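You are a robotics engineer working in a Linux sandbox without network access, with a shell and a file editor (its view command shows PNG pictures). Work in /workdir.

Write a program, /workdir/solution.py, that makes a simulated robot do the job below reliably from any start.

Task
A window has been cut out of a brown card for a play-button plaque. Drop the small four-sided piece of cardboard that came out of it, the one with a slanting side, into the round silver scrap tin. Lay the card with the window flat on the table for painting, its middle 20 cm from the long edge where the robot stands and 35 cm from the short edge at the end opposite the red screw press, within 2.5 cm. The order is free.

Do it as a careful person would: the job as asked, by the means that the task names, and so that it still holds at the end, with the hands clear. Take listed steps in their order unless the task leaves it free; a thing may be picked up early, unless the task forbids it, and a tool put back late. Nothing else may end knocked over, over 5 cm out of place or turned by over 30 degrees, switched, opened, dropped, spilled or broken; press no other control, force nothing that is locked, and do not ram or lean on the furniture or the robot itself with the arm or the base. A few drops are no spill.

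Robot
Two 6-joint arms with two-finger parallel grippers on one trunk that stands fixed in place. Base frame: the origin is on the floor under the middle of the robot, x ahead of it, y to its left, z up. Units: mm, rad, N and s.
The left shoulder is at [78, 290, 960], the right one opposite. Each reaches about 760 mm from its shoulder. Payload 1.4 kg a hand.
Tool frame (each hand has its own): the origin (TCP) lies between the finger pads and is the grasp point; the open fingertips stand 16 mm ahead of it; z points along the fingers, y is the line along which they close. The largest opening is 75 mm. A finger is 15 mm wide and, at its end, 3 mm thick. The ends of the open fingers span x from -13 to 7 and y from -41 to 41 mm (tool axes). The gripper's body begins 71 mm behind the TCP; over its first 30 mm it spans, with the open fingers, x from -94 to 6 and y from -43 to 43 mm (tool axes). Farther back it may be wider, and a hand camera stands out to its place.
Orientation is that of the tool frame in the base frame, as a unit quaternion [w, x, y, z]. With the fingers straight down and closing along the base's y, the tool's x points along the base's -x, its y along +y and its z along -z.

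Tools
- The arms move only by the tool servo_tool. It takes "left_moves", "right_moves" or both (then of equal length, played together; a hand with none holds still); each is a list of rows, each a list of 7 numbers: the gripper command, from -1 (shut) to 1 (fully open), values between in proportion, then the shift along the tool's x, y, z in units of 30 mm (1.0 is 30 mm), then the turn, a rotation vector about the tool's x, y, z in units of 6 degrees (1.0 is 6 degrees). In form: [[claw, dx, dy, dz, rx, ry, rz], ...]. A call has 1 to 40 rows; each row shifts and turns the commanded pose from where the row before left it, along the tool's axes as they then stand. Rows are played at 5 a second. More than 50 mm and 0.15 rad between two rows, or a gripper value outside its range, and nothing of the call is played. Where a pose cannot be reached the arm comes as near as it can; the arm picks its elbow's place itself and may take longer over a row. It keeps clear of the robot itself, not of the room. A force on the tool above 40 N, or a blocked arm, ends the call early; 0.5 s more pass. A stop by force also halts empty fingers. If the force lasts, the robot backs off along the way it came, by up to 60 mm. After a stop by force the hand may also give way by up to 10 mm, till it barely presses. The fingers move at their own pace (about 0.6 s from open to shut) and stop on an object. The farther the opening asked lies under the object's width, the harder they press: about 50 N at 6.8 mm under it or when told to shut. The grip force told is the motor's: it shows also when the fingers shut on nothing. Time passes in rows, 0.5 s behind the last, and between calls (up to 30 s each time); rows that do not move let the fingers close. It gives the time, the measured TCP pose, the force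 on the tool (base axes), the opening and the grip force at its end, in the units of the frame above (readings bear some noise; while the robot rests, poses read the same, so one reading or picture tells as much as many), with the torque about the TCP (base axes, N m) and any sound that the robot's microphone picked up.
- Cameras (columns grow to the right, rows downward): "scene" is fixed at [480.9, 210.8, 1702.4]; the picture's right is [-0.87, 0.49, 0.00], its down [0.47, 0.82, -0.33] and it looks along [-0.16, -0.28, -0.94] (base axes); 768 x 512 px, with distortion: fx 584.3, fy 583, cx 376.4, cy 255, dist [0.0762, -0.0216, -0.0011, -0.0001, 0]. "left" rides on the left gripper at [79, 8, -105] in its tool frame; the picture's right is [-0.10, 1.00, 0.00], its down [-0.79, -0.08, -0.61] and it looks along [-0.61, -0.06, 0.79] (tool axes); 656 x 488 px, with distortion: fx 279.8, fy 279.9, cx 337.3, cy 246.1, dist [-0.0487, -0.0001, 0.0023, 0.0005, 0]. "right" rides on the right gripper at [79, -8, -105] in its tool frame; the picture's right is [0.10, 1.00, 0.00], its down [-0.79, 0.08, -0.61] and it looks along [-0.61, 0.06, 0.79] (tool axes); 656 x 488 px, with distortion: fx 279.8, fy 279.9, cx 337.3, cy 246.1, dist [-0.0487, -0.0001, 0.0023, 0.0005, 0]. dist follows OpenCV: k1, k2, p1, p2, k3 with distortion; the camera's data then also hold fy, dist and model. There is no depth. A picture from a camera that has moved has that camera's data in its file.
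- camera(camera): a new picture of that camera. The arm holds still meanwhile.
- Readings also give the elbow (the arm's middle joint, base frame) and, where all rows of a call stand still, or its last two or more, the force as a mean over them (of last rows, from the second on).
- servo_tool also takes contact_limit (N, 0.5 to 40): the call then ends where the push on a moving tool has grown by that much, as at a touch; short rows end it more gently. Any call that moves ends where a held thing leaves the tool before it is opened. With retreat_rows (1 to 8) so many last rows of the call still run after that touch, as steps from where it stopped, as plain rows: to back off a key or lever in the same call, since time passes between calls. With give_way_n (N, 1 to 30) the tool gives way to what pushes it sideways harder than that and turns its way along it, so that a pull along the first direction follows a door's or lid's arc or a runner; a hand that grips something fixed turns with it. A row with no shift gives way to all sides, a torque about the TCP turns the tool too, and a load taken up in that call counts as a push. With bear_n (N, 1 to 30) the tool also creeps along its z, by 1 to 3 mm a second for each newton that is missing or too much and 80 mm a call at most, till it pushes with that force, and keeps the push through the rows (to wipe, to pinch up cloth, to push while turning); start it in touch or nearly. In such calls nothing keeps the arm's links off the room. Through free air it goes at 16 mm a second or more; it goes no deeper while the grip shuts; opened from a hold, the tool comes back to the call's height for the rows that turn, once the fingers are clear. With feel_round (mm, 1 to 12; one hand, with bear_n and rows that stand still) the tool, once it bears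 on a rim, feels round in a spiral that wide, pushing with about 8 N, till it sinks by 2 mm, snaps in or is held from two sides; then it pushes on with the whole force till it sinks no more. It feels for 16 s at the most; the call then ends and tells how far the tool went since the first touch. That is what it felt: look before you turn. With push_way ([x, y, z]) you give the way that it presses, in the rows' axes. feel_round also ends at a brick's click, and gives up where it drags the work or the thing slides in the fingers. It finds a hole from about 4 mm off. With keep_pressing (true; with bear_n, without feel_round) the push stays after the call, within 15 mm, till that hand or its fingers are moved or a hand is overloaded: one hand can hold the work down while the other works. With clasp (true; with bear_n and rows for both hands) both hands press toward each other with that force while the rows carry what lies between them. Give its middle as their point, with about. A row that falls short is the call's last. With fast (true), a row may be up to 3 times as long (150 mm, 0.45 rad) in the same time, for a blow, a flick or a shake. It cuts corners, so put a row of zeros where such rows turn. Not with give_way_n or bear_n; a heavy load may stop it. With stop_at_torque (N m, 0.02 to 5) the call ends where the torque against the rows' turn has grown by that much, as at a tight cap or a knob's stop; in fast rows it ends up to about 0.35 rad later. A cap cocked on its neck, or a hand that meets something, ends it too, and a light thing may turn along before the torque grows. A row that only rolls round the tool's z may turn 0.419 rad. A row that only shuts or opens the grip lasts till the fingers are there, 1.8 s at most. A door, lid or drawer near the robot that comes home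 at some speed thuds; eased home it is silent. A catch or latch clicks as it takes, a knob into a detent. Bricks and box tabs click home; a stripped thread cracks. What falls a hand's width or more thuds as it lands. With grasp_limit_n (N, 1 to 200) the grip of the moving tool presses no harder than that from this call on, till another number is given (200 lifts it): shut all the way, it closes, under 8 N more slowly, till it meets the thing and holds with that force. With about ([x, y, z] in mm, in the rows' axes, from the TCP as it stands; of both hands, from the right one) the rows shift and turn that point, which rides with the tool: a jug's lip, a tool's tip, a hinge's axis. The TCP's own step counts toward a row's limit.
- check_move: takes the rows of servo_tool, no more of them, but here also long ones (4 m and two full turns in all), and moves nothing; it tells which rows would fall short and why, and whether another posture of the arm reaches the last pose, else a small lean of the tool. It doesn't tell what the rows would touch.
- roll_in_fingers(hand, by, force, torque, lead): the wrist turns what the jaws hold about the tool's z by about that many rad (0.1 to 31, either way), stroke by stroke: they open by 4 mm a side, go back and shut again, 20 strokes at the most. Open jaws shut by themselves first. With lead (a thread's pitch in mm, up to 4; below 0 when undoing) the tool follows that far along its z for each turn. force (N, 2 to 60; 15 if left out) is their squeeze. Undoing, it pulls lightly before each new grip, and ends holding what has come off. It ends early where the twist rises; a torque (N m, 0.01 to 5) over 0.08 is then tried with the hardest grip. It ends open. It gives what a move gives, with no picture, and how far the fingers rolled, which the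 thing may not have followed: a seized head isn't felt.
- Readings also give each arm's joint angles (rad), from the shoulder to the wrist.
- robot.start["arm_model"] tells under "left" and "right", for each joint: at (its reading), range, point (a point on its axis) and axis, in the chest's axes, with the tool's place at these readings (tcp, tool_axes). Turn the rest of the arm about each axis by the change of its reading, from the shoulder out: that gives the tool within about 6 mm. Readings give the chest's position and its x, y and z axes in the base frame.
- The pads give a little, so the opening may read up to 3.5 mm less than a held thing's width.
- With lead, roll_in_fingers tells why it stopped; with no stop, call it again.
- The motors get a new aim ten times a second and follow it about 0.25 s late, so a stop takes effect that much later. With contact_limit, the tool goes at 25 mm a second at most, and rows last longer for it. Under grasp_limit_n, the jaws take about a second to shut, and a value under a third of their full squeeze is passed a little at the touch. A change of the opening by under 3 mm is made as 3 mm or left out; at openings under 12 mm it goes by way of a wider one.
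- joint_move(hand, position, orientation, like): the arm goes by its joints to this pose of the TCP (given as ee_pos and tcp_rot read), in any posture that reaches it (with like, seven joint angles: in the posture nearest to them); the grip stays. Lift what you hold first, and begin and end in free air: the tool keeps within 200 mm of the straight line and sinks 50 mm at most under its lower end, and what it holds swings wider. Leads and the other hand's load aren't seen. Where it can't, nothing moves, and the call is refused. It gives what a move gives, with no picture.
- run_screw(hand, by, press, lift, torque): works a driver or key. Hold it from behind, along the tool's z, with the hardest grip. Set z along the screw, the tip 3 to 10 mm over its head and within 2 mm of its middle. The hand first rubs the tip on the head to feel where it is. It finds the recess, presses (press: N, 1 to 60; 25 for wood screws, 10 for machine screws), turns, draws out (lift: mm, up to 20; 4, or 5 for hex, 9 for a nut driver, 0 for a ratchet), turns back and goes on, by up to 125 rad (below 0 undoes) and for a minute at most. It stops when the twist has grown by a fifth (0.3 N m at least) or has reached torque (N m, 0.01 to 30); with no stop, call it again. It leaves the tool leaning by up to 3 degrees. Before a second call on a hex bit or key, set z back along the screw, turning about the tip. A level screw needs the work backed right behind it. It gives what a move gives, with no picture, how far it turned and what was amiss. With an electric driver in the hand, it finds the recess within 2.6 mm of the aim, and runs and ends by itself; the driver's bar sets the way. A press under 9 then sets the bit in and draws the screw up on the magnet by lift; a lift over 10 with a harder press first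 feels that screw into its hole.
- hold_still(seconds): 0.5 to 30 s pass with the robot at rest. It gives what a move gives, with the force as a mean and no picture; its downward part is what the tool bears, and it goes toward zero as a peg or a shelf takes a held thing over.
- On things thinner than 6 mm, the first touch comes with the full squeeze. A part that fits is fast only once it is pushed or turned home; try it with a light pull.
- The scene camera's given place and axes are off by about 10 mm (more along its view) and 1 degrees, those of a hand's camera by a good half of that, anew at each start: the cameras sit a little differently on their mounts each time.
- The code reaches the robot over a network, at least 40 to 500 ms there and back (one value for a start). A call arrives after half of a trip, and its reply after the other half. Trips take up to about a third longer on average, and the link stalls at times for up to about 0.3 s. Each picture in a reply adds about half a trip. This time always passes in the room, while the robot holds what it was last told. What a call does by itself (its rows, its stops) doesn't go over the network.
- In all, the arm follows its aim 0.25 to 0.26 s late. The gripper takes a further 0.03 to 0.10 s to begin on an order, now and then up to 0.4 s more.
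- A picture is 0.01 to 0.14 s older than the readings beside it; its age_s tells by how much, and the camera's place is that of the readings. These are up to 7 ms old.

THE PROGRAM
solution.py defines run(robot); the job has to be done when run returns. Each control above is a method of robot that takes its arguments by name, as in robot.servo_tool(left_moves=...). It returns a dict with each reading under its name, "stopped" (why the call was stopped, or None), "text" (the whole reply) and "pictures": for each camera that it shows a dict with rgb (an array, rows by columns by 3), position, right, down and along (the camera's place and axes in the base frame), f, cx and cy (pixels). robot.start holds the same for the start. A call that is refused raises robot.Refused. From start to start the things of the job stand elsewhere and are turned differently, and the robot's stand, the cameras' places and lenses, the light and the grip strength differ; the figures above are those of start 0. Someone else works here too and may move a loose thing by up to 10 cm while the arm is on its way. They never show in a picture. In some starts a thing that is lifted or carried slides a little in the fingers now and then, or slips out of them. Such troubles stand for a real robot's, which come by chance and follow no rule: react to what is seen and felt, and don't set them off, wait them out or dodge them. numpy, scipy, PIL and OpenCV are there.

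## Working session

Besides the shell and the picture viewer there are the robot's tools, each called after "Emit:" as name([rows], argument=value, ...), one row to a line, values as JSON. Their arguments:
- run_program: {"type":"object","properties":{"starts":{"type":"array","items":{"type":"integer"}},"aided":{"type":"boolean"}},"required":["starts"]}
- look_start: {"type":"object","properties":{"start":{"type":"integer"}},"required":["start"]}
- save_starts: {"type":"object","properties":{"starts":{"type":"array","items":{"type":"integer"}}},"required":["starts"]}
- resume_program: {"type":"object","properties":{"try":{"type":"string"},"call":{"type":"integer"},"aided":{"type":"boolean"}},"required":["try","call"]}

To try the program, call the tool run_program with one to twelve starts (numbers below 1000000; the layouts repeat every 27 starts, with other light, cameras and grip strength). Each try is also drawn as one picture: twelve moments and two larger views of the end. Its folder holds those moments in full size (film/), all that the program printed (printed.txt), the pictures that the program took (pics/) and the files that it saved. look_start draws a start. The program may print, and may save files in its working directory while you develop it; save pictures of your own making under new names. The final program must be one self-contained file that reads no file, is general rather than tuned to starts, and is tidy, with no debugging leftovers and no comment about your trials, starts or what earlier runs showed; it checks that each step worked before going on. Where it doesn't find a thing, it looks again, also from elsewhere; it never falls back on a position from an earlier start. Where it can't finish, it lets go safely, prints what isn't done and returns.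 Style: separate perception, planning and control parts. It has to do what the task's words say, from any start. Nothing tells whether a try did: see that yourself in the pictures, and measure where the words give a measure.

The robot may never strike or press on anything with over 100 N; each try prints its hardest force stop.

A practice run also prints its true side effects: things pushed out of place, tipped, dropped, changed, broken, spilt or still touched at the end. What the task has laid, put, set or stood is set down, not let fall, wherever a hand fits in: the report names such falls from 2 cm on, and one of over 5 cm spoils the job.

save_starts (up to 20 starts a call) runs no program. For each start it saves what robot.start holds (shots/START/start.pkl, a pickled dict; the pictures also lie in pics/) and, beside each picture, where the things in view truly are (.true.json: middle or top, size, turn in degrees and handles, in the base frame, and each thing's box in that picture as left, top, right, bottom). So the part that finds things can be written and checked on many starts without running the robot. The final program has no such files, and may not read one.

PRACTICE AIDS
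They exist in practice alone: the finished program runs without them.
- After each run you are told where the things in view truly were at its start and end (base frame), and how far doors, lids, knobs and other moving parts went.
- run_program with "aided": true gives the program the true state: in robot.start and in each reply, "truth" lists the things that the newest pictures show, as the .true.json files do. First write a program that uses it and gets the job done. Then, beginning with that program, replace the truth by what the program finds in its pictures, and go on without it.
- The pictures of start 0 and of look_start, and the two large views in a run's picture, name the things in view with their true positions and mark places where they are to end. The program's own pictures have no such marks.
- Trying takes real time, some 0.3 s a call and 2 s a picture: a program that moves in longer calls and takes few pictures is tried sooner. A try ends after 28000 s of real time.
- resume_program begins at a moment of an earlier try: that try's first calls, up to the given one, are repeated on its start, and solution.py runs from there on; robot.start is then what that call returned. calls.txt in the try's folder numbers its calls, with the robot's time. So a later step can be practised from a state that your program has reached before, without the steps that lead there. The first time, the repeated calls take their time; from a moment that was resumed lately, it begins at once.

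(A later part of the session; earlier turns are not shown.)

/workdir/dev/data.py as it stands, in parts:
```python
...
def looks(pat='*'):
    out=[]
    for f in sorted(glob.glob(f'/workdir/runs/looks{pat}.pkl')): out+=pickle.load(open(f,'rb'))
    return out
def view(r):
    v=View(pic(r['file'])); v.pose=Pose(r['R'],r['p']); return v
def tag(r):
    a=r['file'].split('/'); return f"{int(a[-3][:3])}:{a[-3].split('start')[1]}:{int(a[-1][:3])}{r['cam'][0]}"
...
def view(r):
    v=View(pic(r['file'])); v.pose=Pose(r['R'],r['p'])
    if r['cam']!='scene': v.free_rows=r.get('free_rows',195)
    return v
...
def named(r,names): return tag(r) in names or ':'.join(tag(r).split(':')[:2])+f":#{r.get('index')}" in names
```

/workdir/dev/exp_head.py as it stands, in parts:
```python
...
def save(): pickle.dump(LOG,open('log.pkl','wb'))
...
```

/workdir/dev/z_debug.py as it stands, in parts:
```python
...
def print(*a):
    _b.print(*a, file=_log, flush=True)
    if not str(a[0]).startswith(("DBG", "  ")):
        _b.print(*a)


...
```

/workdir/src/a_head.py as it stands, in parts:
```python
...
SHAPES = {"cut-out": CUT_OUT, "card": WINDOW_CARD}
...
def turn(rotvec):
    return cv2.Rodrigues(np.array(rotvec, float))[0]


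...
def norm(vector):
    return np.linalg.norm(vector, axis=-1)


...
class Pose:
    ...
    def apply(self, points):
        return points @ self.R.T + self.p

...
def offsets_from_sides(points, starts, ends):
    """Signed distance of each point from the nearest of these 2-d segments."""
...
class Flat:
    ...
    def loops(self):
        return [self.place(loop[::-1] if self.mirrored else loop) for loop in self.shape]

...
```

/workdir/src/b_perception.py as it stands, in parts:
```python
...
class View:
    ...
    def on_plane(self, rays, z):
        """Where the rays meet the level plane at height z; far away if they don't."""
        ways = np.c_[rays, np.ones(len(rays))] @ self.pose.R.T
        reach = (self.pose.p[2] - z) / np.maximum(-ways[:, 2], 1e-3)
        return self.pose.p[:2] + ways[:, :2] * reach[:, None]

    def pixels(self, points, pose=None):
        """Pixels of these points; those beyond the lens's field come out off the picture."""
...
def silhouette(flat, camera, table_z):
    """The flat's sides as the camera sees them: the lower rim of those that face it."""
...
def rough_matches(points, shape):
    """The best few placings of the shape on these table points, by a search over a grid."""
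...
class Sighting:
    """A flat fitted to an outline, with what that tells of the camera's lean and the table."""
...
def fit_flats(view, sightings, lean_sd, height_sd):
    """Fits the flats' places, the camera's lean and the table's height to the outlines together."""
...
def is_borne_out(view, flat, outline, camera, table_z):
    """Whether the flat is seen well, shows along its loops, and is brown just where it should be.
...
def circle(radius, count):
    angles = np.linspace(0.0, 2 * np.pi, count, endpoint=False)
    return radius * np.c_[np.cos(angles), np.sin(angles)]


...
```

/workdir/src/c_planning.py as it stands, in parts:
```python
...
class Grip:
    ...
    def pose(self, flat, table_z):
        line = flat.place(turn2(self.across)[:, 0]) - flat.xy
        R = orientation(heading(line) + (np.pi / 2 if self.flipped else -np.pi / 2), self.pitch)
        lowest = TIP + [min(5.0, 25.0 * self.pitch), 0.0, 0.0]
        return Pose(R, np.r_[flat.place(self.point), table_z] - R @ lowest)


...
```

Emit:
run_program(starts=[51,52,53,54,56,57,59,63,66,55,58,61], aided=false)

```text
start 51: the program ran to its end; ended at 110 s after 70 calls; force stops 0; side effects: none; picture: runs/018_start51/film.png
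truly, at the start (base frame, mm): cardboard cut-out middle [424.0, -40.0, 761.0], turned -90.0 degrees; scrap tin middle [510.0, -123.0, 781.0], turned -1.0 degrees; window card middle [450.0, 270.0, 761.0], turned -90.0 degrees; front strip top [450.0, -350.0, 760.0], turned -90.0 degrees; sponge middle [650.0, 375.0, 776.0]; cardboard offcut middle [508.0, -105.0, 765.0], turned 7.0 degrees; press-out ring middle [638.0, -540.0, 775.0], turned -90.0 degrees; face card middle [695.0, 125.0, 761.0], turned -96.0 degrees; cardboard offcut middle [511.0, -141.0, 765.0], turned -5.0 degrees; cardboard offcut middle [510.0, -123.0, 765.0], turned 1.0 degrees
truly, at the end (base frame, mm): cardboard cut-out middle [513.0, -121.0, 782.0], turned -53.0 degrees; scrap tin middle [510.0, -123.0, 781.0], turned -1.0 degrees; window card middle [524.0, 98.0, 761.0], turned -89.0 degrees; front strip top [450.0, -350.0, 760.0], turned -90.0 degrees; press-out ring middle [638.0, -540.0, 775.0], turned -90.0 degrees; sponge middle [650.0, 375.0, 776.0]; cardboard offcut middle [511.0, -141.0, 765.0], turned -5.0 degrees; cardboard offcut middle [508.0, -105.0, 765.0], turned 7.0 degrees
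truly, parts that move: board clip turns from 0 (shut) to 28 (open) degrees: -0 at the start, -0 to -0 on the way, -0 at the end
Setback: the card did not stay where it was seen
Done: the cut-out is in the tin and the card lies at its place.

start 52: the program ran to its end; ended at 86 s after 64 calls; force stops 0; side effects: none; picture: runs/018_start52/film.png
truly, at the start (base frame, mm): cardboard cut-out middle [574.0, -90.0, 761.0], turned -90.0 degrees; scrap tin middle [667.0, -117.0, 781.0], turned 123.0 degrees; window card middle [600.0, 220.0, 761.0], turned -90.0 degrees; front strip top [600.0, -400.0, 760.0], turned -90.0 degrees
truly, at the end (base frame, mm): cardboard cut-out middle [671.0, -116.0, 781.0], turned -53.0 degrees; scrap tin middle [667.0, -117.0, 781.0], turned 123.0 degrees; window card middle [669.0, 51.0, 761.0], turned -90.0 degrees; front strip top [600.0, -400.0, 760.0], turned -90.0 degrees
truly, parts that move: board clip turns from 0 (shut) to 28 (open) degrees: -0 at the start, -0 to -0 on the way, -0 at the end
Done: the cut-out is in the tin and the card lies at its place.

start 53: the program ran to its end; ended at 112 s after 75 calls; force stops 0; side effects: none; picture: runs/018_start53/film.png
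truly, at the start (base frame, mm): cardboard cut-out middle [474.0, -90.0, 761.0], turned -90.0 degrees; scrap tin middle [555.0, -284.0, 781.0], turned -61.0 degrees; window card middle [500.0, 220.0, 761.0], turned -90.0 degrees; front strip top [500.0, -400.0, 760.0], turned -90.0 degrees; cardboard offcut middle [540.0, -294.0, 765.0], turned -65.0 degrees; cardboard offcut middle [555.0, -284.0, 765.0], turned -59.0 degrees; cardboard offcut middle [569.0, -274.0, 765.0], turned -53.0 degrees
truly, at the end (base frame, mm): cardboard cut-out middle [557.0, -283.0, 783.0], turned -78.0 degrees; scrap tin middle [555.0, -284.0, 781.0], turned -61.0 degrees; window card middle [574.0, 40.0, 761.0], turned -91.0 degrees; front strip top [500.0, -400.0, 760.0], turned -90.0 degrees; cardboard offcut middle [569.0, -274.0, 765.0], turned -53.0 degrees; press-out ring middle [688.0, -590.0, 775.0], turned -90.0 degrees; sponge middle [700.0, 325.0, 776.0]
truly, parts that move: board clip turns from 0 (shut) to 28 (open) degrees: -0 at the start, -0 to -0 on the way, -0 at the end
Done: the cut-out is in the tin and the card lies at its place.

start 54: the program ran to its end; ended at 91 s after 68 calls; force stops 0; side effects: none; picture: runs/018_start54/film.png
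truly, at the start (base frame, mm): cardboard cut-out middle [424.0, -90.0, 761.0], turned -90.0 degrees; scrap tin middle [504.0, -230.0, 781.0], turned 157.0 degrees; window card middle [450.0, 220.0, 761.0], turned -90.0 degrees; front strip top [450.0, -400.0, 760.0], turned -90.0 degrees; cardboard offcut middle [510.0, -213.0, 765.0], turned 153.0 degrees; cardboard offcut middle [504.0, -230.0, 765.0], turned 159.0 degrees; cardboard offcut middle [499.0, -247.0, 765.0], turned 165.0 degrees
truly, at the end (base frame, mm): cardboard cut-out middle [507.0, -229.0, 782.0], turned -75.0 degrees; scrap tin middle [504.0, -230.0, 781.0], turned 157.0 degrees; window card middle [528.0, 48.0, 761.0], turned -89.0 degrees; front strip top [450.0, -400.0, 760.0], turned -90.0 degrees; cardboard offcut middle [499.0, -248.0, 765.0], turned 164.0 degrees; cardboard offcut middle [510.0, -213.0, 765.0], turned 153.0 degrees; press-out ring middle [638.0, -590.0, 775.0], turned -90.0 degrees; sponge middle [650.0, 325.0, 776.0]
truly, parts that move: board clip turns from 0 (shut) to 28 (open) degrees: -0 at the start, -0 to -0 on the way, -0 at the end
Done: the cut-out is in the tin and the card lies at its place.

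start 56: the program ran to its end; ended at 98 s after 58 calls; force stops 0; side effects: none; picture: runs/018_start56/film.png
truly, at the start (base frame, mm): cardboard cut-out middle [424.0, -140.0, 761.0], turned -90.0 degrees; scrap tin middle [515.0, -327.0, 781.0], turned 172.0 degrees; window card middle [450.0, 170.0, 761.0], turned -90.0 degrees; front strip top [450.0, -450.0, 760.0], turned -90.0 degrees; cardboard offcut middle [516.0, -309.0, 765.0], turned 168.0 degrees; cardboard offcut middle [515.0, -327.0, 765.0], turned 174.0 degrees; cardboard offcut middle [514.0, -345.0, 765.0], turned 180.0 degrees
truly, at the end (base frame, mm): cardboard cut-out middle [518.0, -327.0, 782.0], turned -89.0 degrees; scrap tin middle [515.0, -327.0, 781.0], turned 172.0 degrees; window card middle [522.0, 2.0, 761.0], turned -90.0 degrees; front strip top [450.0, -450.0, 760.0], turned -90.0 degrees; cardboard offcut middle [514.0, -345.0, 765.0], turned 180.0 degrees; press-out ring middle [638.0, -640.0, 775.0], turned -90.0 degrees; sponge middle [650.0, 275.0, 776.0]
truly, parts that move: board clip turns from 0 (shut) to 28 (open) degrees: -0 at the start, -0 to -0 on the way, -0 at the end
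Done: the cut-out is in the tin and the card lies at its place.

start 57: the program ran to its end; ended at 109 s after 70 calls; force stops 0; side effects: none; picture: runs/018_start57/film.png
truly, at the start (base frame, mm): cardboard cut-out middle [424.0, -190.0, 761.0], turned -90.0 degrees; scrap tin middle [521.0, -230.0, 781.0], turned 175.0 degrees; window card middle [450.0, 120.0, 761.0], turned -90.0 degrees; front strip top [450.0, -500.0, 760.0], turned -90.0 degrees; cardboard offcut middle [521.0, -248.0, 765.0], turned -177.0 degrees
truly, at the end (base frame, mm): cardboard cut-out middle [524.0, -228.0, 781.0], turned -54.0 degrees; scrap tin middle [521.0, -230.0, 781.0], turned 175.0 degrees; window card middle [524.0, -48.0, 761.0], turned -90.0 degrees; front strip top [450.0, -500.0, 760.0], turned -90.0 degrees; cardboard offcut middle [521.0, -248.0, 765.0], turned -177.0 degrees; cardboard offcut middle [522.0, -212.0, 765.0], turned 171.0 degrees; press-out ring middle [638.0, -690.0, 775.0], turned -90.0 degrees; sponge middle [650.0, 225.0, 776.0]
truly, parts that move: board clip turns from 0 (shut) to 28 (open) degrees: -0 at the start, -0 to -0 on the way, -0 at the end
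Setback: the cut-out did not stay where it was seen
Done: the cut-out is in the tin and the card lies at its place.

start 59: the program ran to its end; ended at 93 s after 61 calls; force stops 0; side effects: none; picture: runs/018_start59/film.png
truly, at the start (base frame, mm): cardboard cut-out middle [474.0, -140.0, 761.0], turned -90.0 degrees; scrap tin middle [555.0, -217.0, 781.0], turned -22.0 degrees; window card middle [500.0, 170.0, 761.0], turned -90.0 degrees; front strip top [500.0, -450.0, 760.0], turned -90.0 degrees
truly, at the end (base frame, mm): cardboard cut-out middle [559.0, -217.0, 782.0], turned -72.0 degrees; scrap tin middle [555.0, -217.0, 781.0], turned -22.0 degrees; window card middle [577.0, 4.0, 761.0], turned -89.0 degrees; cardboard offcut middle [549.0, -235.0, 765.0], turned -26.0 degrees; press-out ring middle [688.0, -640.0, 775.0], turned -90.0 degrees; sponge middle [700.0, 275.0, 776.0]
truly, parts that move: board clip turns from 0 (shut) to 28 (open) degrees: -0 at the start, -0 to -0 on the way, -0 at the end
Done: the cut-out is in the tin and the card lies at its place.

start 63: the program ran to its end; ended at 122 s after 78 calls; force stops 0; side effects: none; picture: runs/018_start63/film.png
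truly, at the start (base frame, mm): cardboard cut-out middle [424.0, -90.0, 761.0], turned -90.0 degrees; scrap tin middle [510.0, -183.0, 781.0], turned 128.0 degrees; window card middle [450.0, 220.0, 761.0], turned -90.0 degrees; front strip top [450.0, -400.0, 760.0], turned -90.0 degrees; cardboard offcut middle [497.0, -196.0, 765.0], turned 136.0 degrees; cardboard offcut middle [510.0, -183.0, 765.0], turned 130.0 degrees; sponge middle [650.0, 325.0, 776.0]
truly, at the end (base frame, mm): cardboard cut-out middle [513.0, -182.0, 781.0], turned -65.0 degrees; scrap tin middle [510.0, -183.0, 781.0], turned 128.0 degrees; window card middle [523.0, 51.0, 761.0], turned -88.0 degrees; front strip top [450.0, -400.0, 760.0], turned -90.0 degrees; press-out ring middle [638.0, -590.0, 775.0], turned -90.0 degrees; cardboard offcut middle [498.0, -196.0, 765.0], turned 136.0 degrees; sponge middle [650.0, 325.0, 776.0]; cardboard offcut middle [524.0, -171.0, 765.0], turned 124.0 degrees
truly, parts that move: board clip turns from 0 (shut) to 28 (open) degrees: -0 at the start, -0 to -0 on the way, -0 at the end
Setback: the card slipped out of the fingers
Done: the cut-out is in the tin and the card lies at its place.

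start 66: the program ran to its end; ended at 104 s after 73 calls; force stops 0; side effects: none; picture: runs/018_start66/film.png
truly, at the start (base frame, mm): cardboard cut-out middle [474.0, -40.0, 761.0], turned -90.0 degrees; scrap tin middle [574.0, -250.0, 781.0], turned 124.0 degrees; window card middle [500.0, 270.0, 761.0], turned -90.0 degrees; front strip top [500.0, -350.0, 760.0], turned -90.0 degrees; cardboard offcut middle [560.0, -262.0, 765.0], turned 132.0 degrees; cardboard offcut middle [574.0, -251.0, 765.0], turned 126.0 degrees; cardboard offcut middle [588.0, -239.0, 765.0], turned 120.0 degrees
truly, at the end (base frame, mm): cardboard cut-out middle [576.0, -252.0, 781.0], turned -80.0 degrees; scrap tin middle [572.0, -252.0, 781.0], turned 124.0 degrees; window card middle [575.0, 101.0, 761.0], turned -89.0 degrees; front strip top [500.0, -350.0, 760.0], turned -90.0 degrees; cardboard offcut middle [558.0, -264.0, 765.0], turned 131.0 degrees; press-out ring middle [688.0, -540.0, 775.0], turned -90.0 degrees; sponge middle [700.0, 375.0, 776.0]
truly, parts that move: board clip turns from 0 (shut) to 28 (open) degrees: -0 at the start, -0 to -0 on the way, -0 at the end
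Done: the cut-out is in the tin and the card lies at its place.

start 55: the program ran to its end; ended at 83 s after 62 calls; force stops 0; side effects: none; picture: runs/018_start55/film.png
truly, at the start (base frame, mm): cardboard cut-out middle [474.0, -140.0, 761.0], turned -90.0 degrees; scrap tin middle [586.0, -192.0, 781.0], turned -109.0 degrees; window card middle [500.0, 170.0, 761.0], turned -90.0 degrees; front strip top [500.0, -450.0, 760.0], turned -90.0 degrees
truly, at the end (base frame, mm): cardboard cut-out middle [592.0, -193.0, 781.0], turned -76.0 degrees; scrap tin middle [586.0, -192.0, 781.0], turned -109.0 degrees; window card middle [570.0, -2.0, 761.0], turned -89.0 degrees; front strip top [500.0, -450.0, 760.0], turned -90.0 degrees; cardboard offcut middle [568.0, -187.0, 765.0], turned -112.0 degrees; cardboard offcut middle [603.0, -196.0, 765.0], turned -101.0 degrees; press-out ring middle [688.0, -640.0, 775.0], turned -90.0 degrees
truly, parts that move: board clip turns from 0 (shut) to 28 (open) degrees: -0 at the start, -0 to -0 on the way, -0 at the end
Done: the cut-out is in the tin and the card lies at its place.

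start 58: the program ran to its end; ended at 148 s after 91 calls; force stops 0; side effects: none; picture: runs/018_start58/film.png
truly, at the start (base frame, mm): cardboard cut-out middle [374.0, -40.0, 761.0], turned -90.0 degrees; scrap tin middle [455.0, -2.0, 781.0], turned 73.0 degrees; window card middle [400.0, 270.0, 761.0], turned -90.0 degrees; front strip top [400.0, -350.0, 760.0], turned -90.0 degrees; cardboard offcut middle [437.0, 1.0, 765.0], turned 81.0 degrees; cardboard offcut middle [455.0, -2.0, 765.0], turned 75.0 degrees; cardboard offcut middle [473.0, -6.0, 765.0], turned 69.0 degrees; sponge middle [600.0, 375.0, 776.0]; press-out ring middle [588.0, -540.0, 775.0], turned -90.0 degrees; face card middle [645.0, 125.0, 761.0], turned -96.0 degrees
truly, at the end (base frame, mm): cardboard cut-out middle [457.0, -3.0, 780.0], turned -36.0 degrees; scrap tin middle [454.0, -5.0, 781.0], turned 71.0 degrees; window card middle [400.0, 270.0, 761.0], turned -90.0 degrees; front strip top [400.0, -350.0, 760.0], turned -90.0 degrees; press-out ring middle [588.0, -540.0, 775.0], turned -90.0 degrees; sponge middle [600.0, 375.0, 776.0]
truly, parts that move: board clip turns from 0 (shut) to 28 (open) degrees: -0 at the start, -0 to -0 on the way, -0 at the end
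Setback: the card and the table's edges were not seen together
Setback: the card and the table's edges were not seen together
Setback: the card and the table's edges were not seen together
Setback: the card and the table's edges were not seen together
Setback: the card and the table's edges were not seen together
Setback: the card and the table's edges were not seen together
Setback: the card and the table's edges were not seen together
Setback: the card and the table's edges were not seen together
Not done: the card is not at its place (the card and the table's edges were not seen together).

start 61: the program ran to its end; ended at 113 s after 89 calls; force stops 0; side effects: none; picture: runs/018_start61/film.png
truly, at the start (base frame, mm): cardboard cut-out middle [474.0, -90.0, 761.0], turned -90.0 degrees; scrap tin middle [581.0, -282.0, 781.0], turned -119.0 degrees; window card middle [500.0, 220.0, 761.0], turned -90.0 degrees; front strip top [500.0, -400.0, 760.0], turned -90.0 degrees; cardboard offcut middle [565.0, -274.0, 765.0], turned -123.0 degrees; cardboard offcut middle [581.0, -282.0, 765.0], turned -117.0 degrees; cardboard offcut middle [597.0, -289.0, 765.0], turned -111.0 degrees
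truly, at the end (base frame, mm): cardboard cut-out middle [582.0, -286.0, 783.0], turned -108.0 degrees; scrap tin middle [579.0, -283.0, 781.0], turned -120.0 degrees; window card middle [575.0, 49.0, 761.0], turned -89.0 degrees; front strip top [500.0, -400.0, 760.0], turned -90.0 degrees; cardboard offcut middle [563.0, -275.0, 765.0], turned -124.0 degrees; cardboard offcut middle [595.0, -291.0, 765.0], turned -112.0 degrees; press-out ring middle [688.0, -590.0, 775.0], turned -90.0 degrees; sponge middle [700.0, 325.0, 776.0]
truly, parts that move: board clip turns from 0 (shut) to 28 (open) degrees: -0 at the start, -0 to -0 on the way, -0 at the end
Done: the cut-out is in the tin and the card lies at its place.
```

```bash
cd /workdir && ls runs/018_start58 runs/018_start58/pics | head -70; grep -v "settle\|touch" runs/018_start58/log.txt | cut -c1-230 | head -90
```

```text
runs/018_start58:
calls.txt
film
film.png
log.txt
pics
printed.txt
records.pkl
solution.py

runs/018_start58/pics:
000_left.json
000_left.png
000_right.json
000_right.png
000_scene.json
000_scene.png
002_left.json
002_left.png
005_right.json
005_right.png
006_scene.json
006_scene.png
008_right.json
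008_right.png
011_right.json
011_right.png
013_right.json
013_right.png
018_right.json
018_right.png
021_right.json
021_right.png
026_right.json
026_right.png
029_right.json
029_right.png
032_right.json
032_right.png
036_right.json
036_right.png
038_right.json
038_right.png
041_right.json
041_right.png
043_right.json
043_right.png
046_right.json
046_right.png
051_right.json
051_right.png
055_left.json
055_left.png
058_left.json
058_left.png
060_scene.json
060_scene.png
062_left.json
062_left.png
065_left.json
065_left.png
067_scene.json
067_scene.png
069_left.json
069_left.png
072_left.json
072_left.png
074_scene.json
074_scene.png
076_left.json
   pic #1 call 2 left
   pic #2 call 4 right
DBG press [(np.float64(0.004892765855080877), -1.0), (0.0, 0.0), (0.0, 0.0)]
   pic #3 call 5 scene
DBG scene {'card': [383.0, 261.0], 'cut-out': [362.0, -48.0], 'tin': [441.0, -20.0]} ['card', 'cut-out'] True 767.6431937831622 Edge(inward=array([0.99989268, 0.01465018]), offset=np.float64(257.34812357392246)) 
   pic #4 call 7 right
DBG look right {'cut-out': ([372.0, -30.7], -0.4, False)} tin [453.5   6.2 804.2] z 761.4 [ 0.6  1.6 -0.2] True 
   pic #5 call 9 right
DBG look right {'cut-out': ([372.6, -32.8], 0.7, False)} tin [453.7   5.4 803.5] z 760.6 [ 0.6  1.6 -1.5] True 
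DBG Grip(point=(-11.0, 0.0), across=1.5707963267948966, width=49.0, opening=68.0, pitch=np.float64(0.2617993877991494), flipped=False)
   pic #6 call 11 right
DBG look right {'cut-out': ([372.3, -32.3], 0.9, False)} tin None z 761.3 [ 0.8  1.8 -1.5] True 
   pic #7 call 15 right
DBG look right {'cut-out': ([371.9, -32.4], 0.9, False)} tin None z 761.1 [ 0.9  2.  -1.5] True 
   pic #8 call 18 right
DBG look right {'cut-out': ([372.0, -32.5], 1.0, False)} tin None z 760.3 [ 0.9  2.1 -1.6] True 
DBG closed 47.7
DBG drop [ -7. -14.  26.] [ 38. -55.  15.] dip 4 r 31.1
   pic #9 call 22 right
DBG dip 36.0 
DBG follow [-1.4 -8.4 10.2] 1.0 0.88
DBG slide 2.5 0.99
   pic #10 call 24 right
DBG dip 12.0 
DBG follow [-0.2 -0.6 -0.5] 1.0 0.83
DBG slide 0.0 0.91
   pic #11 call 27 right
DBG dip 7.0 
DBG follow [ -4.4 -11.1   0.1] 0.57 0.47
   pic #12 call 30 right
DBG look right {} tin None z 760.3 [ 0.9  2.1 -1.6] True 
   pic #13 call 32 right
DBG look right {} tin [455.   -1.  805.1] z 760.3 [ 0.9  2.1 -1.6] True 
DBG drop [ -6. -12.  25.] [ 37. -55.  15.] dip 6 r 31.1
   pic #14 call 34 right
DBG dip 36.0 
DBG follow [-3.5 -4.7 10.3] 1.0 0.89
DBG slide 0.5 1.0
   pic #15 call 36 right
DBG dip 12.0 
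DBG follow [-0.5 -0.6 -0.4] 1.0 0.86
DBG slide -0.5 0.9
   pic #16 call 39 right
DBG dip 7.0 
DBG follow [-1.7 -6.3 -0.9] 0.51 0.39
   pic #17 call 43 right
DBG look right {} tin [452.8   1.1 805. ] z 760.3 [ 0.9  2.1 -1.6] True 
DBG scrap 34.0
   pic #18 call 46 left
DBG look left {} tin None z 767.6 [0. 0. 0.] True 
   pic #19 call 48 left
DBG look left {} tin None z 767.6 [0. 0. 0.] True 
Setback: the card and the table's edges were not seen together
   pic #20 call 50 scene
DBG scene {'tin': [441.0, -23.0], 'card': [383.0, 257.0]} ['card'] True 767.6431937831622 Edge(inward=array([0.99989268, 0.01465018]), offset=np.float64(257.34812357392246)) 
   pic #21 call 52 left
DBG look left {} tin None z 767.6 [0. 0. 0.] True 
   pic #22 call 54 left
DBG look left {} tin [433.5 -13.1 756.6] z 767.6 [0. 0. 0.] True 
Setback: the card and the table's edges were not seen together
   pic #23 call 56 scene
DBG scene {'tin': [441.0, -23.0], 'card': [383.0, 258.0]} ['card'] True 767.6431937831622 Edge(inward=array([0.99989268, 0.01465018]), offset=np.float64(257.34812357392246)) 
   pic #24 call 58 left
DBG look left {} tin [422.3  -5.6 789.8] z 767.6 [0. 0. 0.] True 
   pic #25 call 60 left
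DBG look left {} tin None z 767.6 [0. 0. 0.] True 
Setback: the card and the table's edges were not seen together
   pic #26 call 62 scene
DBG scene {'tin': [441.0, -23.0], 'card': [383.0, 257.0]} ['card'] True 767.6431937831622 Edge(inward=array([0.99989268, 0.01465018]), offset=np.float64(257.34812357392246)) 
   pic #27 call 64 left
DBG look left {} tin None z 767.6 [0. 0. 0.] True 
   pic #28 call 66 left
DBG look left {} tin None z 767.6 [0. 0. 0.] True 
Setback: the card and the table's edges were not seen together
   pic #29 call 68 scene
DBG scene {'tin': [441.0, -23.0], 'card': [383.0, 257.0]} ['card'] True 767.6431937831622 Edge(inward=array([0.99989268, 0.01465018]), offset=np.float64(257.34812357392246)) 
   pic #30 call 70 left
DBG look left {} tin None z 767.6 [0. 0. 0.] True 
   pic #31 call 72 left
DBG look left {} tin None z 767.6 [0. 0. 0.] True 
Setback: the card and the table's edges were not seen together
   pic #32 call 74 scene
DBG scene {'tin': [441.0, -23.0], 'card': [383.0, 257.0]} ['card'] True 767.6431937831622 Edge(inward=array([0.99989268, 0.01465018]), offset=np.float64(257.34812357392246)) 
   pic #33 call 76 left
DBG look left {} tin None z 767.6 [0. 0. 0.] True 
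   pic #34 call 78 left
DBG look left {} tin None z 767.6 [0. 0. 0.] True 
Setback: the card and the table's edges were not seen together
   pic #35 call 80 scene
DBG scene {'tin': [441.0, -23.0], 'card': [383.0, 257.0]} ['card'] True 767.6431937831622 Edge(inward=array([0.99989268, 0.01465018]), offset=np.float64(257.34812357392246)) 
```

```bash
cd /workdir && cat dev/te.py; cat dev/ps.py; cat dev/data.py; cat dev/collect.py
```

```text
import os; os.environ['OMP_NUM_THREADS']='1'
import sys;sys.path.insert(0,'/workdir/dev')
from data import *
cv2.setNumThreads(1)
N={'cut-out':'cardboard cut-out','card':'window card'}
def one(r):
    v=view(r);res=[]; c0=card0(r['start'])
    for n,sh in SHAPES.items():
        f=find_flat(v,sh,r['z'],r['lean_sd'],r['height_sd'])
        if f is None or N[n] not in r['truth']: continue
        t=r['truth'][N[n]][0]
        P=v.pose; v.pose=turn_about(P.p,f.lean)@P
        t0=time.time(); L,S=table_edges(v,f.flat,f.table_z,np.array([0,-1.])); dt=time.time()-t0
        v.pose=P
        res.append((tag(r),n,round(norm(P.p-t)),None if L is None else round(L.distance(f.flat.xy)-(t[0]-c0[0]+130),1),None if L is None else round(np.degrees(heading(L.inward)),1),None if S is None else round(S.distance(f.flat.xy)-(c0[1]+180-t[1]),1),dt))
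    return res
R=sum(pmap(one,looks(sys.argv[1] if len(sys.argv)>1 else '*')),[])
print(len(R),'long',sum(r[3] is not None for r in R),'short',sum(r[5] is not None for r in R),'time',np.mean([r[6] for r in R]))
print('long errs',np.percentile([abs(r[3]) for r in R if r[3] is not None],[50,90,100]),'short',np.percentile([abs(r[5]) for r in R if r[5] is not None],[50,90,100]))
for r in R:
    if (r[3] is not None and abs(r[3])>5) or (r[5] is not None and abs(r[5])>6): print('BAD',*r[:6])
print('no long, scene',[r[0] for r in R if r[3] is None and r[0][-1]=='s'])
print('survey misses',[(r[0],r[3] is not None) for r in R if r[5] is None and r[1]=='card' and r[2]>400 and r[0][-1]=='l'])
import sys,numpy as np,cv2,glob,os
from PIL import Image
out='view/'+sys.argv[1]+'.png'
cols=int(os.environ.get('C',3)); sc=float(os.environ.get('S',0.75))
ims=[]
for a in sys.argv[2:]:
    run,st,ns=a.split(':')
    for n in ns.split(','):
        f=glob.glob(f'runs/{int(run):03d}_start{st}/pics/{int(n):03d}_*.png')
        if not f: print('missing',a,n); continue
        im=cv2.resize(np.array(Image.open(f[0]).convert('RGB')),(int(656*sc),int(488*sc)),interpolation=cv2.INTER_AREA)
        cv2.putText(im,f'{st}:{n}',(5,25),0,.8,(255,0,0),2); ims.append(im)
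while len(ims)%cols: ims.append(ims[0]*0)
Image.fromarray(np.vstack([np.hstack(ims[i:i+cols]) for i in range(0,len(ims),cols)])).save(out)
import sys,glob,json,pickle,os,time
from PIL import Image
exec(''.join(open(f'/workdir/src/{n}.py').read() for n in ('a_head','b_perception','c_planning')))
np.set_printoptions(suppress=True,linewidth=200,precision=2)
def pic(f):
    d=json.load(open(f[:-4]+'.json')); d['rgb']=np.array(Image.open(f).convert('RGB')); return d
def looks(pat='*'):
    out=[]
    for f in sorted(glob.glob(f'/workdir/runs/looks{pat}.pkl')): out+=pickle.load(open(f,'rb'))
    return out
def view(r):
    v=View(pic(r['file'])); v.pose=Pose(r['R'],r['p']); return v
def tag(r):
    a=r['file'].split('/'); return f"{int(a[-3][:3])}:{a[-3].split('start')[1]}:{int(a[-1][:3])}{r['cam'][0]}"
def pmap(f,xs):
    from multiprocessing import Pool
    with Pool(2) as p: return p.map(f,xs)
def view(r):
    v=View(pic(r['file'])); v.pose=Pose(r['R'],r['p'])
    if r['cam']!='scene': v.free_rows=r.get('free_rows',195)
    return v
def card0(s):
    return np.array([t for c in ('scene','left','right') for t in json.load(open(f'/workdir/shots/{s%27}/pics/000_{c}.true.json'))['things'] if t['name']=='window card'][0]['centre'][:2])
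def view(r):
    v=View(pic(r['file'])); v.pose=Pose(r['R'],r['p'])
    if r['cam']!='scene':
        if 'tool' in r: tool=Pose(*r['tool'])
        else:
            sg=1 if r['cam']=='left' else -1
            ax=np.array([[-0.10*sg,1,0],[-.79,-.08*sg,-.61],[-.61,-.06*sg,.79]]).T
            tool=v.pose@Pose(turn(rotvec_of(ax)),np.array([79,8*sg,-105.])).inverse()
        for part in (*finger_points(r.get('opening',75.)),BODY_POINTS): v.hide(tool.apply(part))
        if r.get('load') is not None: v.hide(tool.apply(r['load']))
    return v
def named(r,names): return tag(r) in names or ':'.join(tag(r).split(':')[:2])+f":#{r.get('index')}" in names
import sys,glob,pickle,os
for n in sys.argv[1:]:
    out=[]
    for run in sorted(glob.glob(f'/workdir/runs/{int(n):03d}_start*')):
        if not os.path.exists(run+'/records.pkl'): continue
        files=[f for f in sorted(glob.glob(run+'/pics/*.png')) if '/000_' not in f]
        for r in pickle.load(open(run+'/records.pkl','rb')):
            if r['index']-1>=len(files): continue
            r['file']=files[r['index']-1]; r['start']=int(run.split('start')[1]); assert r['cam'] in r['file'],(r['cam'],r['file'])
            out.append(r)
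    pickle.dump(out,open(f'/workdir/runs/looks{int(n):03d}.pkl','wb')); print(n,len(out))
```

```bash
cd /workdir && python3 dev/collect.py 17 18; C=3 S=0.7 python3 dev/ps.py a 18:58:55,58,62,32,46,60
```

```text
17 185
18 233
```

View /workdir/view/a.png

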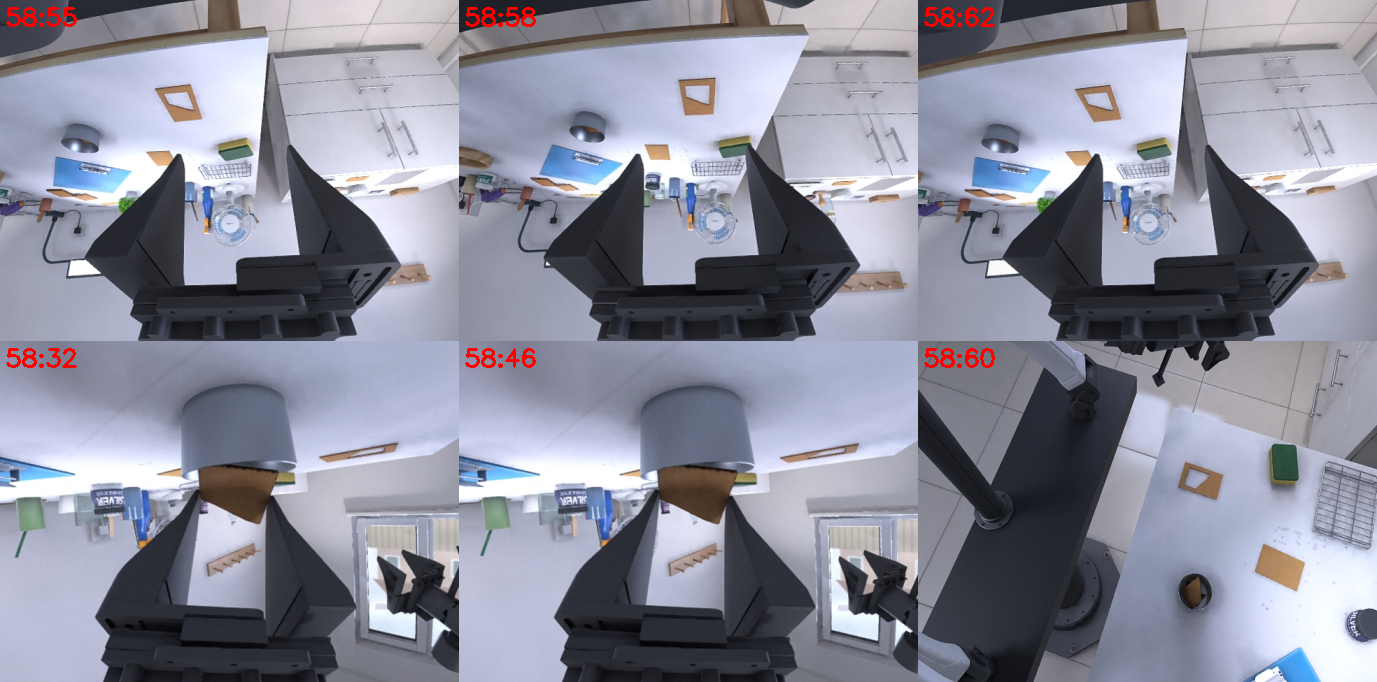

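```bash
cd /workdir && cat > dev/dbg1.py <<'E'
import sys;sys.path.insert(0,'/workdir/dev')
from data import *
R=[r for r in looks('018') if named(r,sys.argv[2:])]
shape=SHAPES[sys.argv[1]]
for r in R:
    v=view(r); print(tag(r),r['z'],np.degrees(r['lean_sd']),r['height_sd'],v.pose.p)
    area = cv2.contourArea(shape[0].astype(np.float32))
    for o in v.outlines:
        z=r['z']; pts=v.on_plane(o,z); share=cv2.contourArea(cv2.convexHull(pts.astype(np.float32)))/area
        print('  outline',len(o),pts.mean(0),round(share,2))
        if .3<share<2.5:
            for flat in rough_matches(pts,shape):
                f,=fit_flats(v,[Sighting(flat,o,np.zeros(3),z)],r['lean_sd'],r['height_sd'])
                cam=Pose(turn(f.lean)@v.pose.R,v.pose.p)
                miss=v.f*offsets_from_sides(o,*silhouette(f.flat,cam,f.table_z))
                sight=np.r_[f.flat.xy,f.table_z]-cam.p
                print('     ',f.flat.xy,round(np.degrees(f.flat.yaw)),f.flat.mirrored,np.degrees(f.lean),round(f.table_z,1),f.misfit,abs(miss).mean().round(2),np.mean(abs(miss)<1).round(2),is_borne_out(v,f.flat,o,cam,f.table_z),'pixel',round(norm(sight)**2/-sight[2]/v.f,2),round(norm(sight)))
E
python3 dev/dbg1.py card 18:58:55l 18:58:58l 18:58:62l
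```

```text
18:58:55l 767.6431937831622 3.0000000000000004 20.0 [  79.54  386.32 1063.67]
  outline 668 [220.99 230.23] 1.17
  outline 286 [343.98 266.31] 0.78
      [338.73 238.05] 4 False [-3.49  3.62  0.  ] 738.2 inf 1.61 0.7 False pixel 2.14 442
      [357.3  230.69] -175 False [-5.47  2.83  0.  ] 752.8 inf 2.52 0.6 False pixel 2.28 445
      [409.42 256.16] -1 True [ 0.79 -4.93  0.  ] 758.7 inf 0.91 0.86 False pixel 2.56 468
  outline 60 [488.91 360.08] 0.49
      [525.32 346.69] 105 True [-0.8  -0.41  0.  ] 768.7 inf 0.24 0.95 False pixel 3.48 536
      [540.16 364.84] -75 False [-0.55 -1.14  0.  ] 762.4 inf 0.31 0.9 False pixel 3.6 551
      [521.86 346.99] 106 False [-0.71 -0.28  0.  ] 769.3 inf 0.25 0.95 False pixel 3.45 533
  outline 44 [513.88 138.95] 0.28
  outline 52 [784.54 803.93] 0.43
      [760.92 794.44] -139 False [1.4  0.78 0.  ] 768.5 inf 0.48 0.87 False pixel 8.69 847
      [807.64 830.8 ] 41 False [0.82 0.36 0.  ] 765.0 inf 0.54 0.81 False pixel 9.78 904
      [805.65 808.15] -36 True [1.91 1.01 0.  ] 764.5 inf 0.58 0.79 False pixel 9.49 891
  outline 81 [ 975.47 1122.38] 1.92
  outline 66 [ 732.77 -370.  ] 0.85
      [ 739.11 -347.56] 174 False [ 0.96 -1.48  0.  ] 777.7 inf 0.19 0.97 False pixel 13.19 1027
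      [ 739.76 -347.62] 173 True [ 0.94 -1.54  0.  ] 778.3 inf 0.19 0.97 False pixel 13.23 1028
      [ 720.12 -348.97] -8 True [ 1.04 -1.63  0.  ] 776.6 inf 0.2 0.97 False pixel 12.86 1017
  outline 49 [ 792.6  -307.07] 0.74
      [ 816.69 -318.19] -79 False [-0.31 -0.56  0.  ] 768.3 inf 0.29 0.9 False pixel 13.64 1062
      [ 764.71 -294.45] -71 True [-1.48  1.59  0.  ] 769.2 inf 0.24 0.96 False pixel 12.37 1010
      [ 810.06 -335.04] 99 False [-0.41 -0.26  0.  ] 768.8 inf 0.26 0.9 False pixel 13.83 1068
  outline 65 [ 925.88 -664.8 ] 2.91
18:58:58l 767.6431937831622 3.0000000000000004 20.0 [  76.77  277.35 1065.58]
  outline 877 [214.12 159.29] 1.34
  outline 296 [341.42 269.01] 0.75
      [333.   266.06] -2 False [-0.24  5.68  0.  ] 707.3 inf 1.76 0.71 False pixel 1.94 441
      [409.62 256.03] -2 True [-1.82 -4.89  0.  ] 757.7 inf 0.87 0.87 False pixel 2.39 454
      [364.43 271.8 ] 175 False [1.61 0.25 0.  ] 755.5 inf 3.05 0.53 False pixel 2.06 423
  outline 50 [489.59 341.88] 0.19
  outline 95 [523.82 142.39] 0.65
      [500.35 126.17] -5 True [-2.77  4.04  0.  ] 760.1 inf 0.93 0.77 False pixel 3.46 544
      [530.71 148.04] -8 False [-0.96 -4.98  0.  ] 814.2 inf 0.34 0.91 False pixel 4.07 535
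      [542.9  132.91] 172 False [-1.22 -5.15  0.  ] 820.3 inf 0.38 0.91 False pixel 4.35 546
  outline 74 [ 474.02 -401.75] 1.26
      [ 314.48 -195.32] -127 True [5.43 4.56 0.  ] 788.1 inf 0.69 0.82 False pixel 4.6 597
      [ 351.25 -139.41] 51 False [6.71 2.72 0.  ] 790.9 inf 0.69 0.81 False pixel 4.22 570
  outline 121 [ 672.21 -290.12] 1.43
      [ 597.57 -205.57] 14 True [ 0.89 -0.9   0.  ] 807.8 inf 1.17 0.56 False pixel 7.91 756
      [ 630.03 -251.99] -150 True [-1.29 -0.81  0.  ] 809.5 inf 1.15 0.61 False pixel 9.1 807
  outline 53 [865.75 835.04] 0.59
      [899.64 840.15] 90 False [-1.6  -2.44  0.  ] 774.9 inf 0.31 0.94 False pixel 13.26 1038
      [781.9  786.28] -152 False [0.31 1.41 0.  ] 774.2 inf 0.55 0.77 False pixel 10.32 917
      [911.91 851.73] -88 False [-1.96 -2.35  0.  ] 772.8 inf 0.34 0.91 False pixel 13.59 1055
  outline 61 [ 774.98 -524.72] 1.58
  outline 86 [1154.27 1232.12] 3.15
  outline 44 [1406.59  127.15] 2.45
  outline 49 [375033.62 297824.85] 41246.14
18:58:62l 767.6431937831622 3.0000000000000004 20.0 [  74.73  382.63 1065.46]
  outline 630 [218.95 234.53] 1.1
  outline 281 [341.44 265.09] 0.77
      [338.57 238.61] 4 False [-3.    3.51  0.  ] 734.8 inf 1.59 0.7 False pixel 2.16 447
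      [409.84 256.73] -1 True [ 1.15 -5.18  0.  ] 758.1 inf 0.9 0.86 False pixel 2.59 472
      [357.33 231.33] -175 False [-5.    2.58  0.  ] 750.8 inf 2.49 0.6 False pixel 2.29 449
  outline 59 [483.87 357.83] 0.46
      [521.25 346.09] 105 True [-0.5  -0.39  0.  ] 767.7 inf 0.21 0.95 False pixel 3.47 538
      [539.19 361.73] -74 False [-0.75 -1.42  0.  ] 762.8 inf 0.31 0.9 False pixel 3.63 555
      [518.03 346.47] 106 False [-0.38 -0.26  0.  ] 768.2 inf 0.21 0.95 False pixel 3.44 535
  outline 43 [510.72 136.29] 0.27
  outline 52 [767.55 793.7 ] 0.41
      [755.36 784.07] -133 False [0.47 0.35 0.  ] 763.8 inf 0.5 0.83 False pixel 8.48 846
      [802.06 804.21] -33 True [1.97 0.71 0.  ] 764.0 inf 0.54 0.81 False pixel 9.46 893
      [787.92 820.19] 43 False [0.86 0.34 0.  ] 766.5 inf 0.59 0.75 False pixel 9.44 889
  outline 81 [ 947.94 1098.86] 1.72
  outline 66 [ 732.81 -373.76] 0.88
      [ 715.98 -346.05] -6 False [ 1.4  -1.77  0.  ] 775.6 inf 0.2 0.97 False pixel 12.65 1013
      [ 716.62 -347.72] -8 True [ 1.27 -1.8   0.  ] 777.3 inf 0.2 0.95 False pixel 12.75 1014
      [ 735.95 -346.04] 172 True [ 1.25 -1.64  0.  ] 777.3 inf 0.19 0.97 False pixel 13.04 1025
  outline 51 [ 790.17 -309.74] 0.76
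      [ 762.66 -292.9 ] -71 True [-1.09  1.25  0.  ] 769.5 inf 0.26 0.94 False pixel 12.28 1009
      [ 767.59 -294.09] -71 False [-0.93  0.95  0.  ] 770.2 inf 0.22 0.96 False pixel 12.41 1012
      [ 801.92 -331.15] 98 False [-0.3  -0.35  0.  ] 771.1 inf 0.28 0.92 False pixel 13.66 1061
  outline 61 [ 930.71 -673.57] 2.7
```

```bash
cd /workdir && cat > dev/dbg2.py <<'E'
import sys;sys.path.insert(0,'/workdir/dev')
from data import *
R=[r for r in looks(sys.argv[1]) if named(r,sys.argv[3:])]
shape=SHAPES[sys.argv[2]]
ims=[]
for r in R:
    v=view(r); best=None
    for o in v.outlines:
        z=r['z']; pts=v.on_plane(o,z); share=cv2.contourArea(cv2.convexHull(pts.astype(np.float32)))/cv2.contourArea(shape[0].astype(np.float32))
        if .3<share<2.5 and len(o)>150:
            for flat in rough_matches(pts,shape):
                f,=fit_flats(v,[Sighting(flat,o,np.zeros(3),z)],r['lean_sd'],r['height_sd'])
                cam=Pose(turn(f.lean)@v.pose.R,v.pose.p)
                miss=v.f*offsets_from_sides(o,*silhouette(f.flat,cam,f.table_z))
                s=np.sum(abs(miss)<1)
                if best is None or s>best[0]: best=s,f,cam,o
    s,f,cam,o=best
    px=v.pixels(v.pose.apply(np.c_[o,np.ones(len(o))]))
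    c=px.mean(0).astype(int); Z=6; h=55
    im=np.clip(v.smooth,0,255).astype(np.uint8)
    im=np.pad(im,((h,h),(h,h),(0,0)))[c[1]:c[1]+2*h,c[0]:c[0]+2*h]
    im=cv2.resize(im,None,fx=Z,fy=Z,interpolation=cv2.INTER_CUBIC)
    for p in px: cv2.circle(im,tuple(((p-c+h+.5)*Z).astype(int)),1,(255,0,0),-1)
    for loop in f.flat.loops():
        q=v.pixels(np.c_[loop,np.full(len(loop),f.table_z+1.3)],cam)
        cv2.polylines(im,[((q-c+h+.5)*Z).astype(np.int32)],True,(0,200,0),1)
    ims.append(im)
Image.fromarray(np.hstack(ims)).save('view/a.png')
E
python3 dev/dbg2.py 018 card 18:58:55l 18:58:58l
```

```text
(no output)
```

View /workdir/view/a.png

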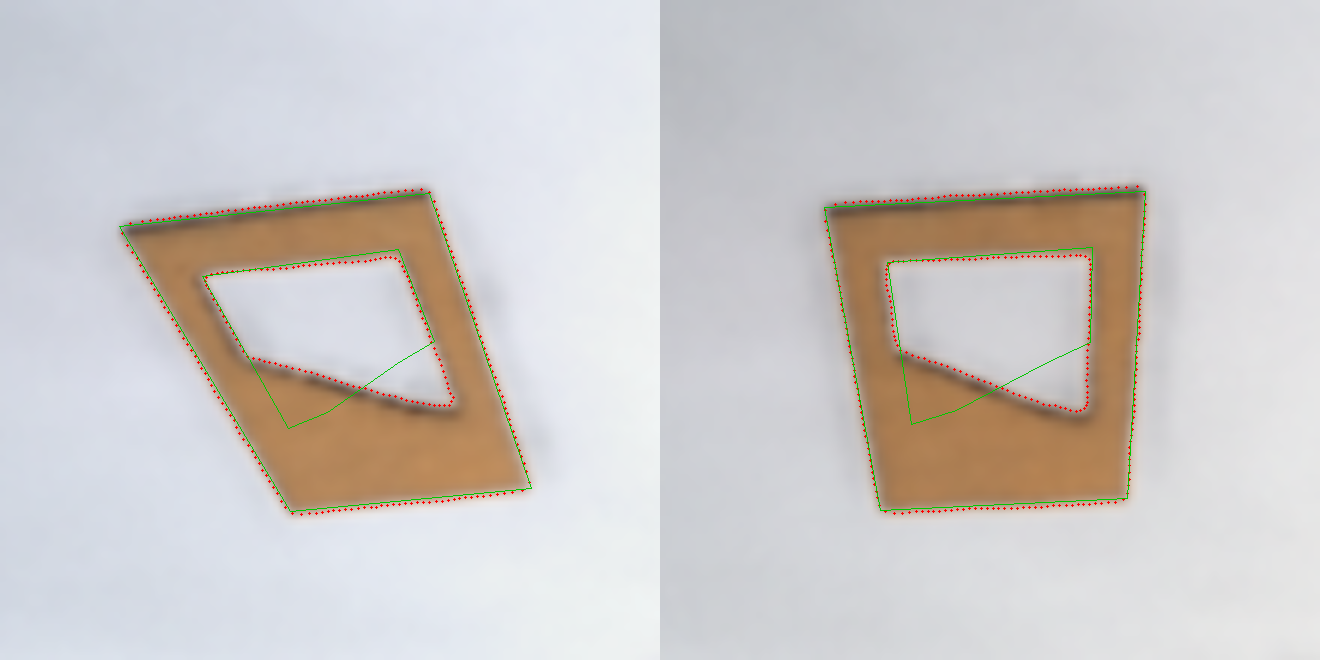

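```bash
cd /workdir && for s in 61 66; do echo == $s; grep -A22 "DBG closed 4" runs/018_start$s/log.txt | grep -v "pic #" | cut -c1-200; done; for s in 51 57 63; do echo == $s; grep -B8 -A4 "Setback" runs/018_start$s/log.txt | grep -v "pic #"| cut -c1-200; done
```

```text
== 61
DBG closed 47.8
DBG drop [-19.  -0.  22.] [  2. -50.   0.] dip 2 r 30.8
DBG dip 36.0 
DBG follow [-1.6 -5.8  8.9] 1.0 0.94
DBG slide 0.5 0.88
DBG settle [-3.8  0.2 -7.9] [-0.2  1.7 -0.3]
DBG settle [0.6 0.4 0. ] [ 0.3  0.1 -0.1]
DBG dip 12.0 
DBG follow [-0.8  0.4 -1.7] 1.0 0.81
DBG slide 0.0 0.88
DBG settle [ 1.   0.5 -6. ] [ 0.2 -0.4  0.1]
DBG settle [-0.3 -0.7  0. ] [ 0.1 -0.1  0.1]
DBG dip 7.0 
DBG follow [ 2.4 -3.2 -1. ] 0.34 0.21
DBG look right {} tin None z 759.4 [ 0.5  1.3 -2. ] True 
DBG look right {} tin [ 581.9 -287.7  805.4] z 759.4 [ 0.5  1.3 -2. ] True 
DBG drop [-18.  -0.  20.] [  1. -55.   0.] dip 4 r 29.6
== 66
DBG closed 47.7
DBG drop [-18.  -1.  21.] [  6. -55.   0.] dip 6 r 30.8
DBG dip 36.0 
DBG follow [ 0.5 -2.2  0.5] 1.0 0.99
DBG slide 0.0 0.96
DBG settle [-0.8  1.5  0. ] [0.1 1.1 0.3]
DBG dip 12.0 
DBG follow [-0.5 -0.  -1. ] 1.0 0.82
DBG slide 0.0 0.96
DBG settle [-1.3  1.9 -6.2] [0.1 0.4 0.2]
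DBG settle [0.1 0.8 0. ] [ 0.3 -0.2  0.2]
DBG dip 7.0 
DBG follow [ 2.2 -5.8 -2.5] 0.33 0.21
DBG look right {} tin None z 759.7 [ 0.   1.7 -1.2] True 
DBG look right {} tin [ 572.9 -254.1  802.5] z 759.7 [ 0.   1.7 -1.2] True 
DBG drop [-18.  -1.  21.] [  5. -55.  -0.] dip 6 r 30.8
DBG dip 36.0 
== 51
DBG edges 130.29469144870183 180.07590534520745 [523.93889967  96.58385739]
DBG Grip(point=(-22.0, 29.6), across=1.5707963267948966, width=12.5, opening=36.0, pitch=np.float64(0.08726646259971647), flipped=False)
DBG look left {'card': ([450.2, 269.7], 0.6, False)} tin None z 758.6 [-0.   2.2  0.7] True 
DBG settle [-2.6  0.7  0. ] [-0.   0.7  0.1]
DBG settle [1.3 0.7 0. ] [-0.  -0.2  0.2]
DBG look left {} tin None z 758.6 [-0.   2.2  0.7] True 
Setback: the card did not stay where it was seen
DBG look left {'card': ([516.4, 294.1], 0.5, False)} tin None z 758.3 [0.2 2.1 0.7] True 
DBG edges 191.24985160170644 154.80231509463113 [525.88296937  98.98816396]
DBG Grip(point=(-22.0, 29.6), across=1.5707963267948966, width=12.5, opening=36.0, pitch=np.float64(0.08726646259971647), flipped=False)
== 57
DBG look right {'cut-out': ([424.3, -189.9], -0.4, False)} tin None z 760.2 [-3.3  0.1  1. ] True 
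DBG Grip(point=(-11.0, 0.0), across=1.5707963267948966, width=49.0, opening=68.0, pitch=np.float64(0.17453292519943295), flipped=False)
DBG look right {'cut-out': ([425.7, -191.2], -0.4, False)} tin None z 757.4 [-3.4  0.3  0.9] True 
DBG settle [-2.2 -0.4  0. ] [0.1 0.5 0.1]
DBG settle [-0.5 -0.1  0. ] [0.  0.3 0.1]
DBG look right {} tin None z 757.4 [-3.4  0.3  0.9] True 
Setback: the cut-out did not stay where it was seen
DBG look right {'cut-out': ([488.4, -141.9], 5.0, False)} tin [ 523.2 -233.3  800.7] z 757.9 [-3.4  0.7  0.9] True 
DBG look right {'cut-out': ([487.0, -141.2], 5.4, False)} tin None z 759.5 [-3.3  0.7  0.9] True 
== 63
DBG touch 14.5 0.5 -7.3
DBG touch 4.0 0.2 -11.3
DBG look left {'card': ([451.4, 221.0], 0.2, False)} tin None z 760.1 [ 1.8  2.3 -5.4] True 
DBG closed 10.8
DBG lay 0.0
   call 49 stopped in row 4 (left hand): the held thing left the tool; the commanded pose is now the measured one []
DBG short: ['stopped in row 4 (left hand): the held thing left the tool; the commanded pose is now the measured one']
Setback: the card slipped out of the fingers
DBG look left {'card': ([497.2, 120.3], 1.4, False)} tin [ 513.6 -187.5  805.2] z 762.1 [ 1.8  2.  -5.2] True 
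DBG edges 175.06299045852006 276.65426348307136 [521.98280142  47.00711672]
DBG Grip(point=(-22.0, 29.6), across=1.5707963267948966, width=12.5, opening=36.0, pitch=np.float64(0.08726646259971647), flipped=False)
```

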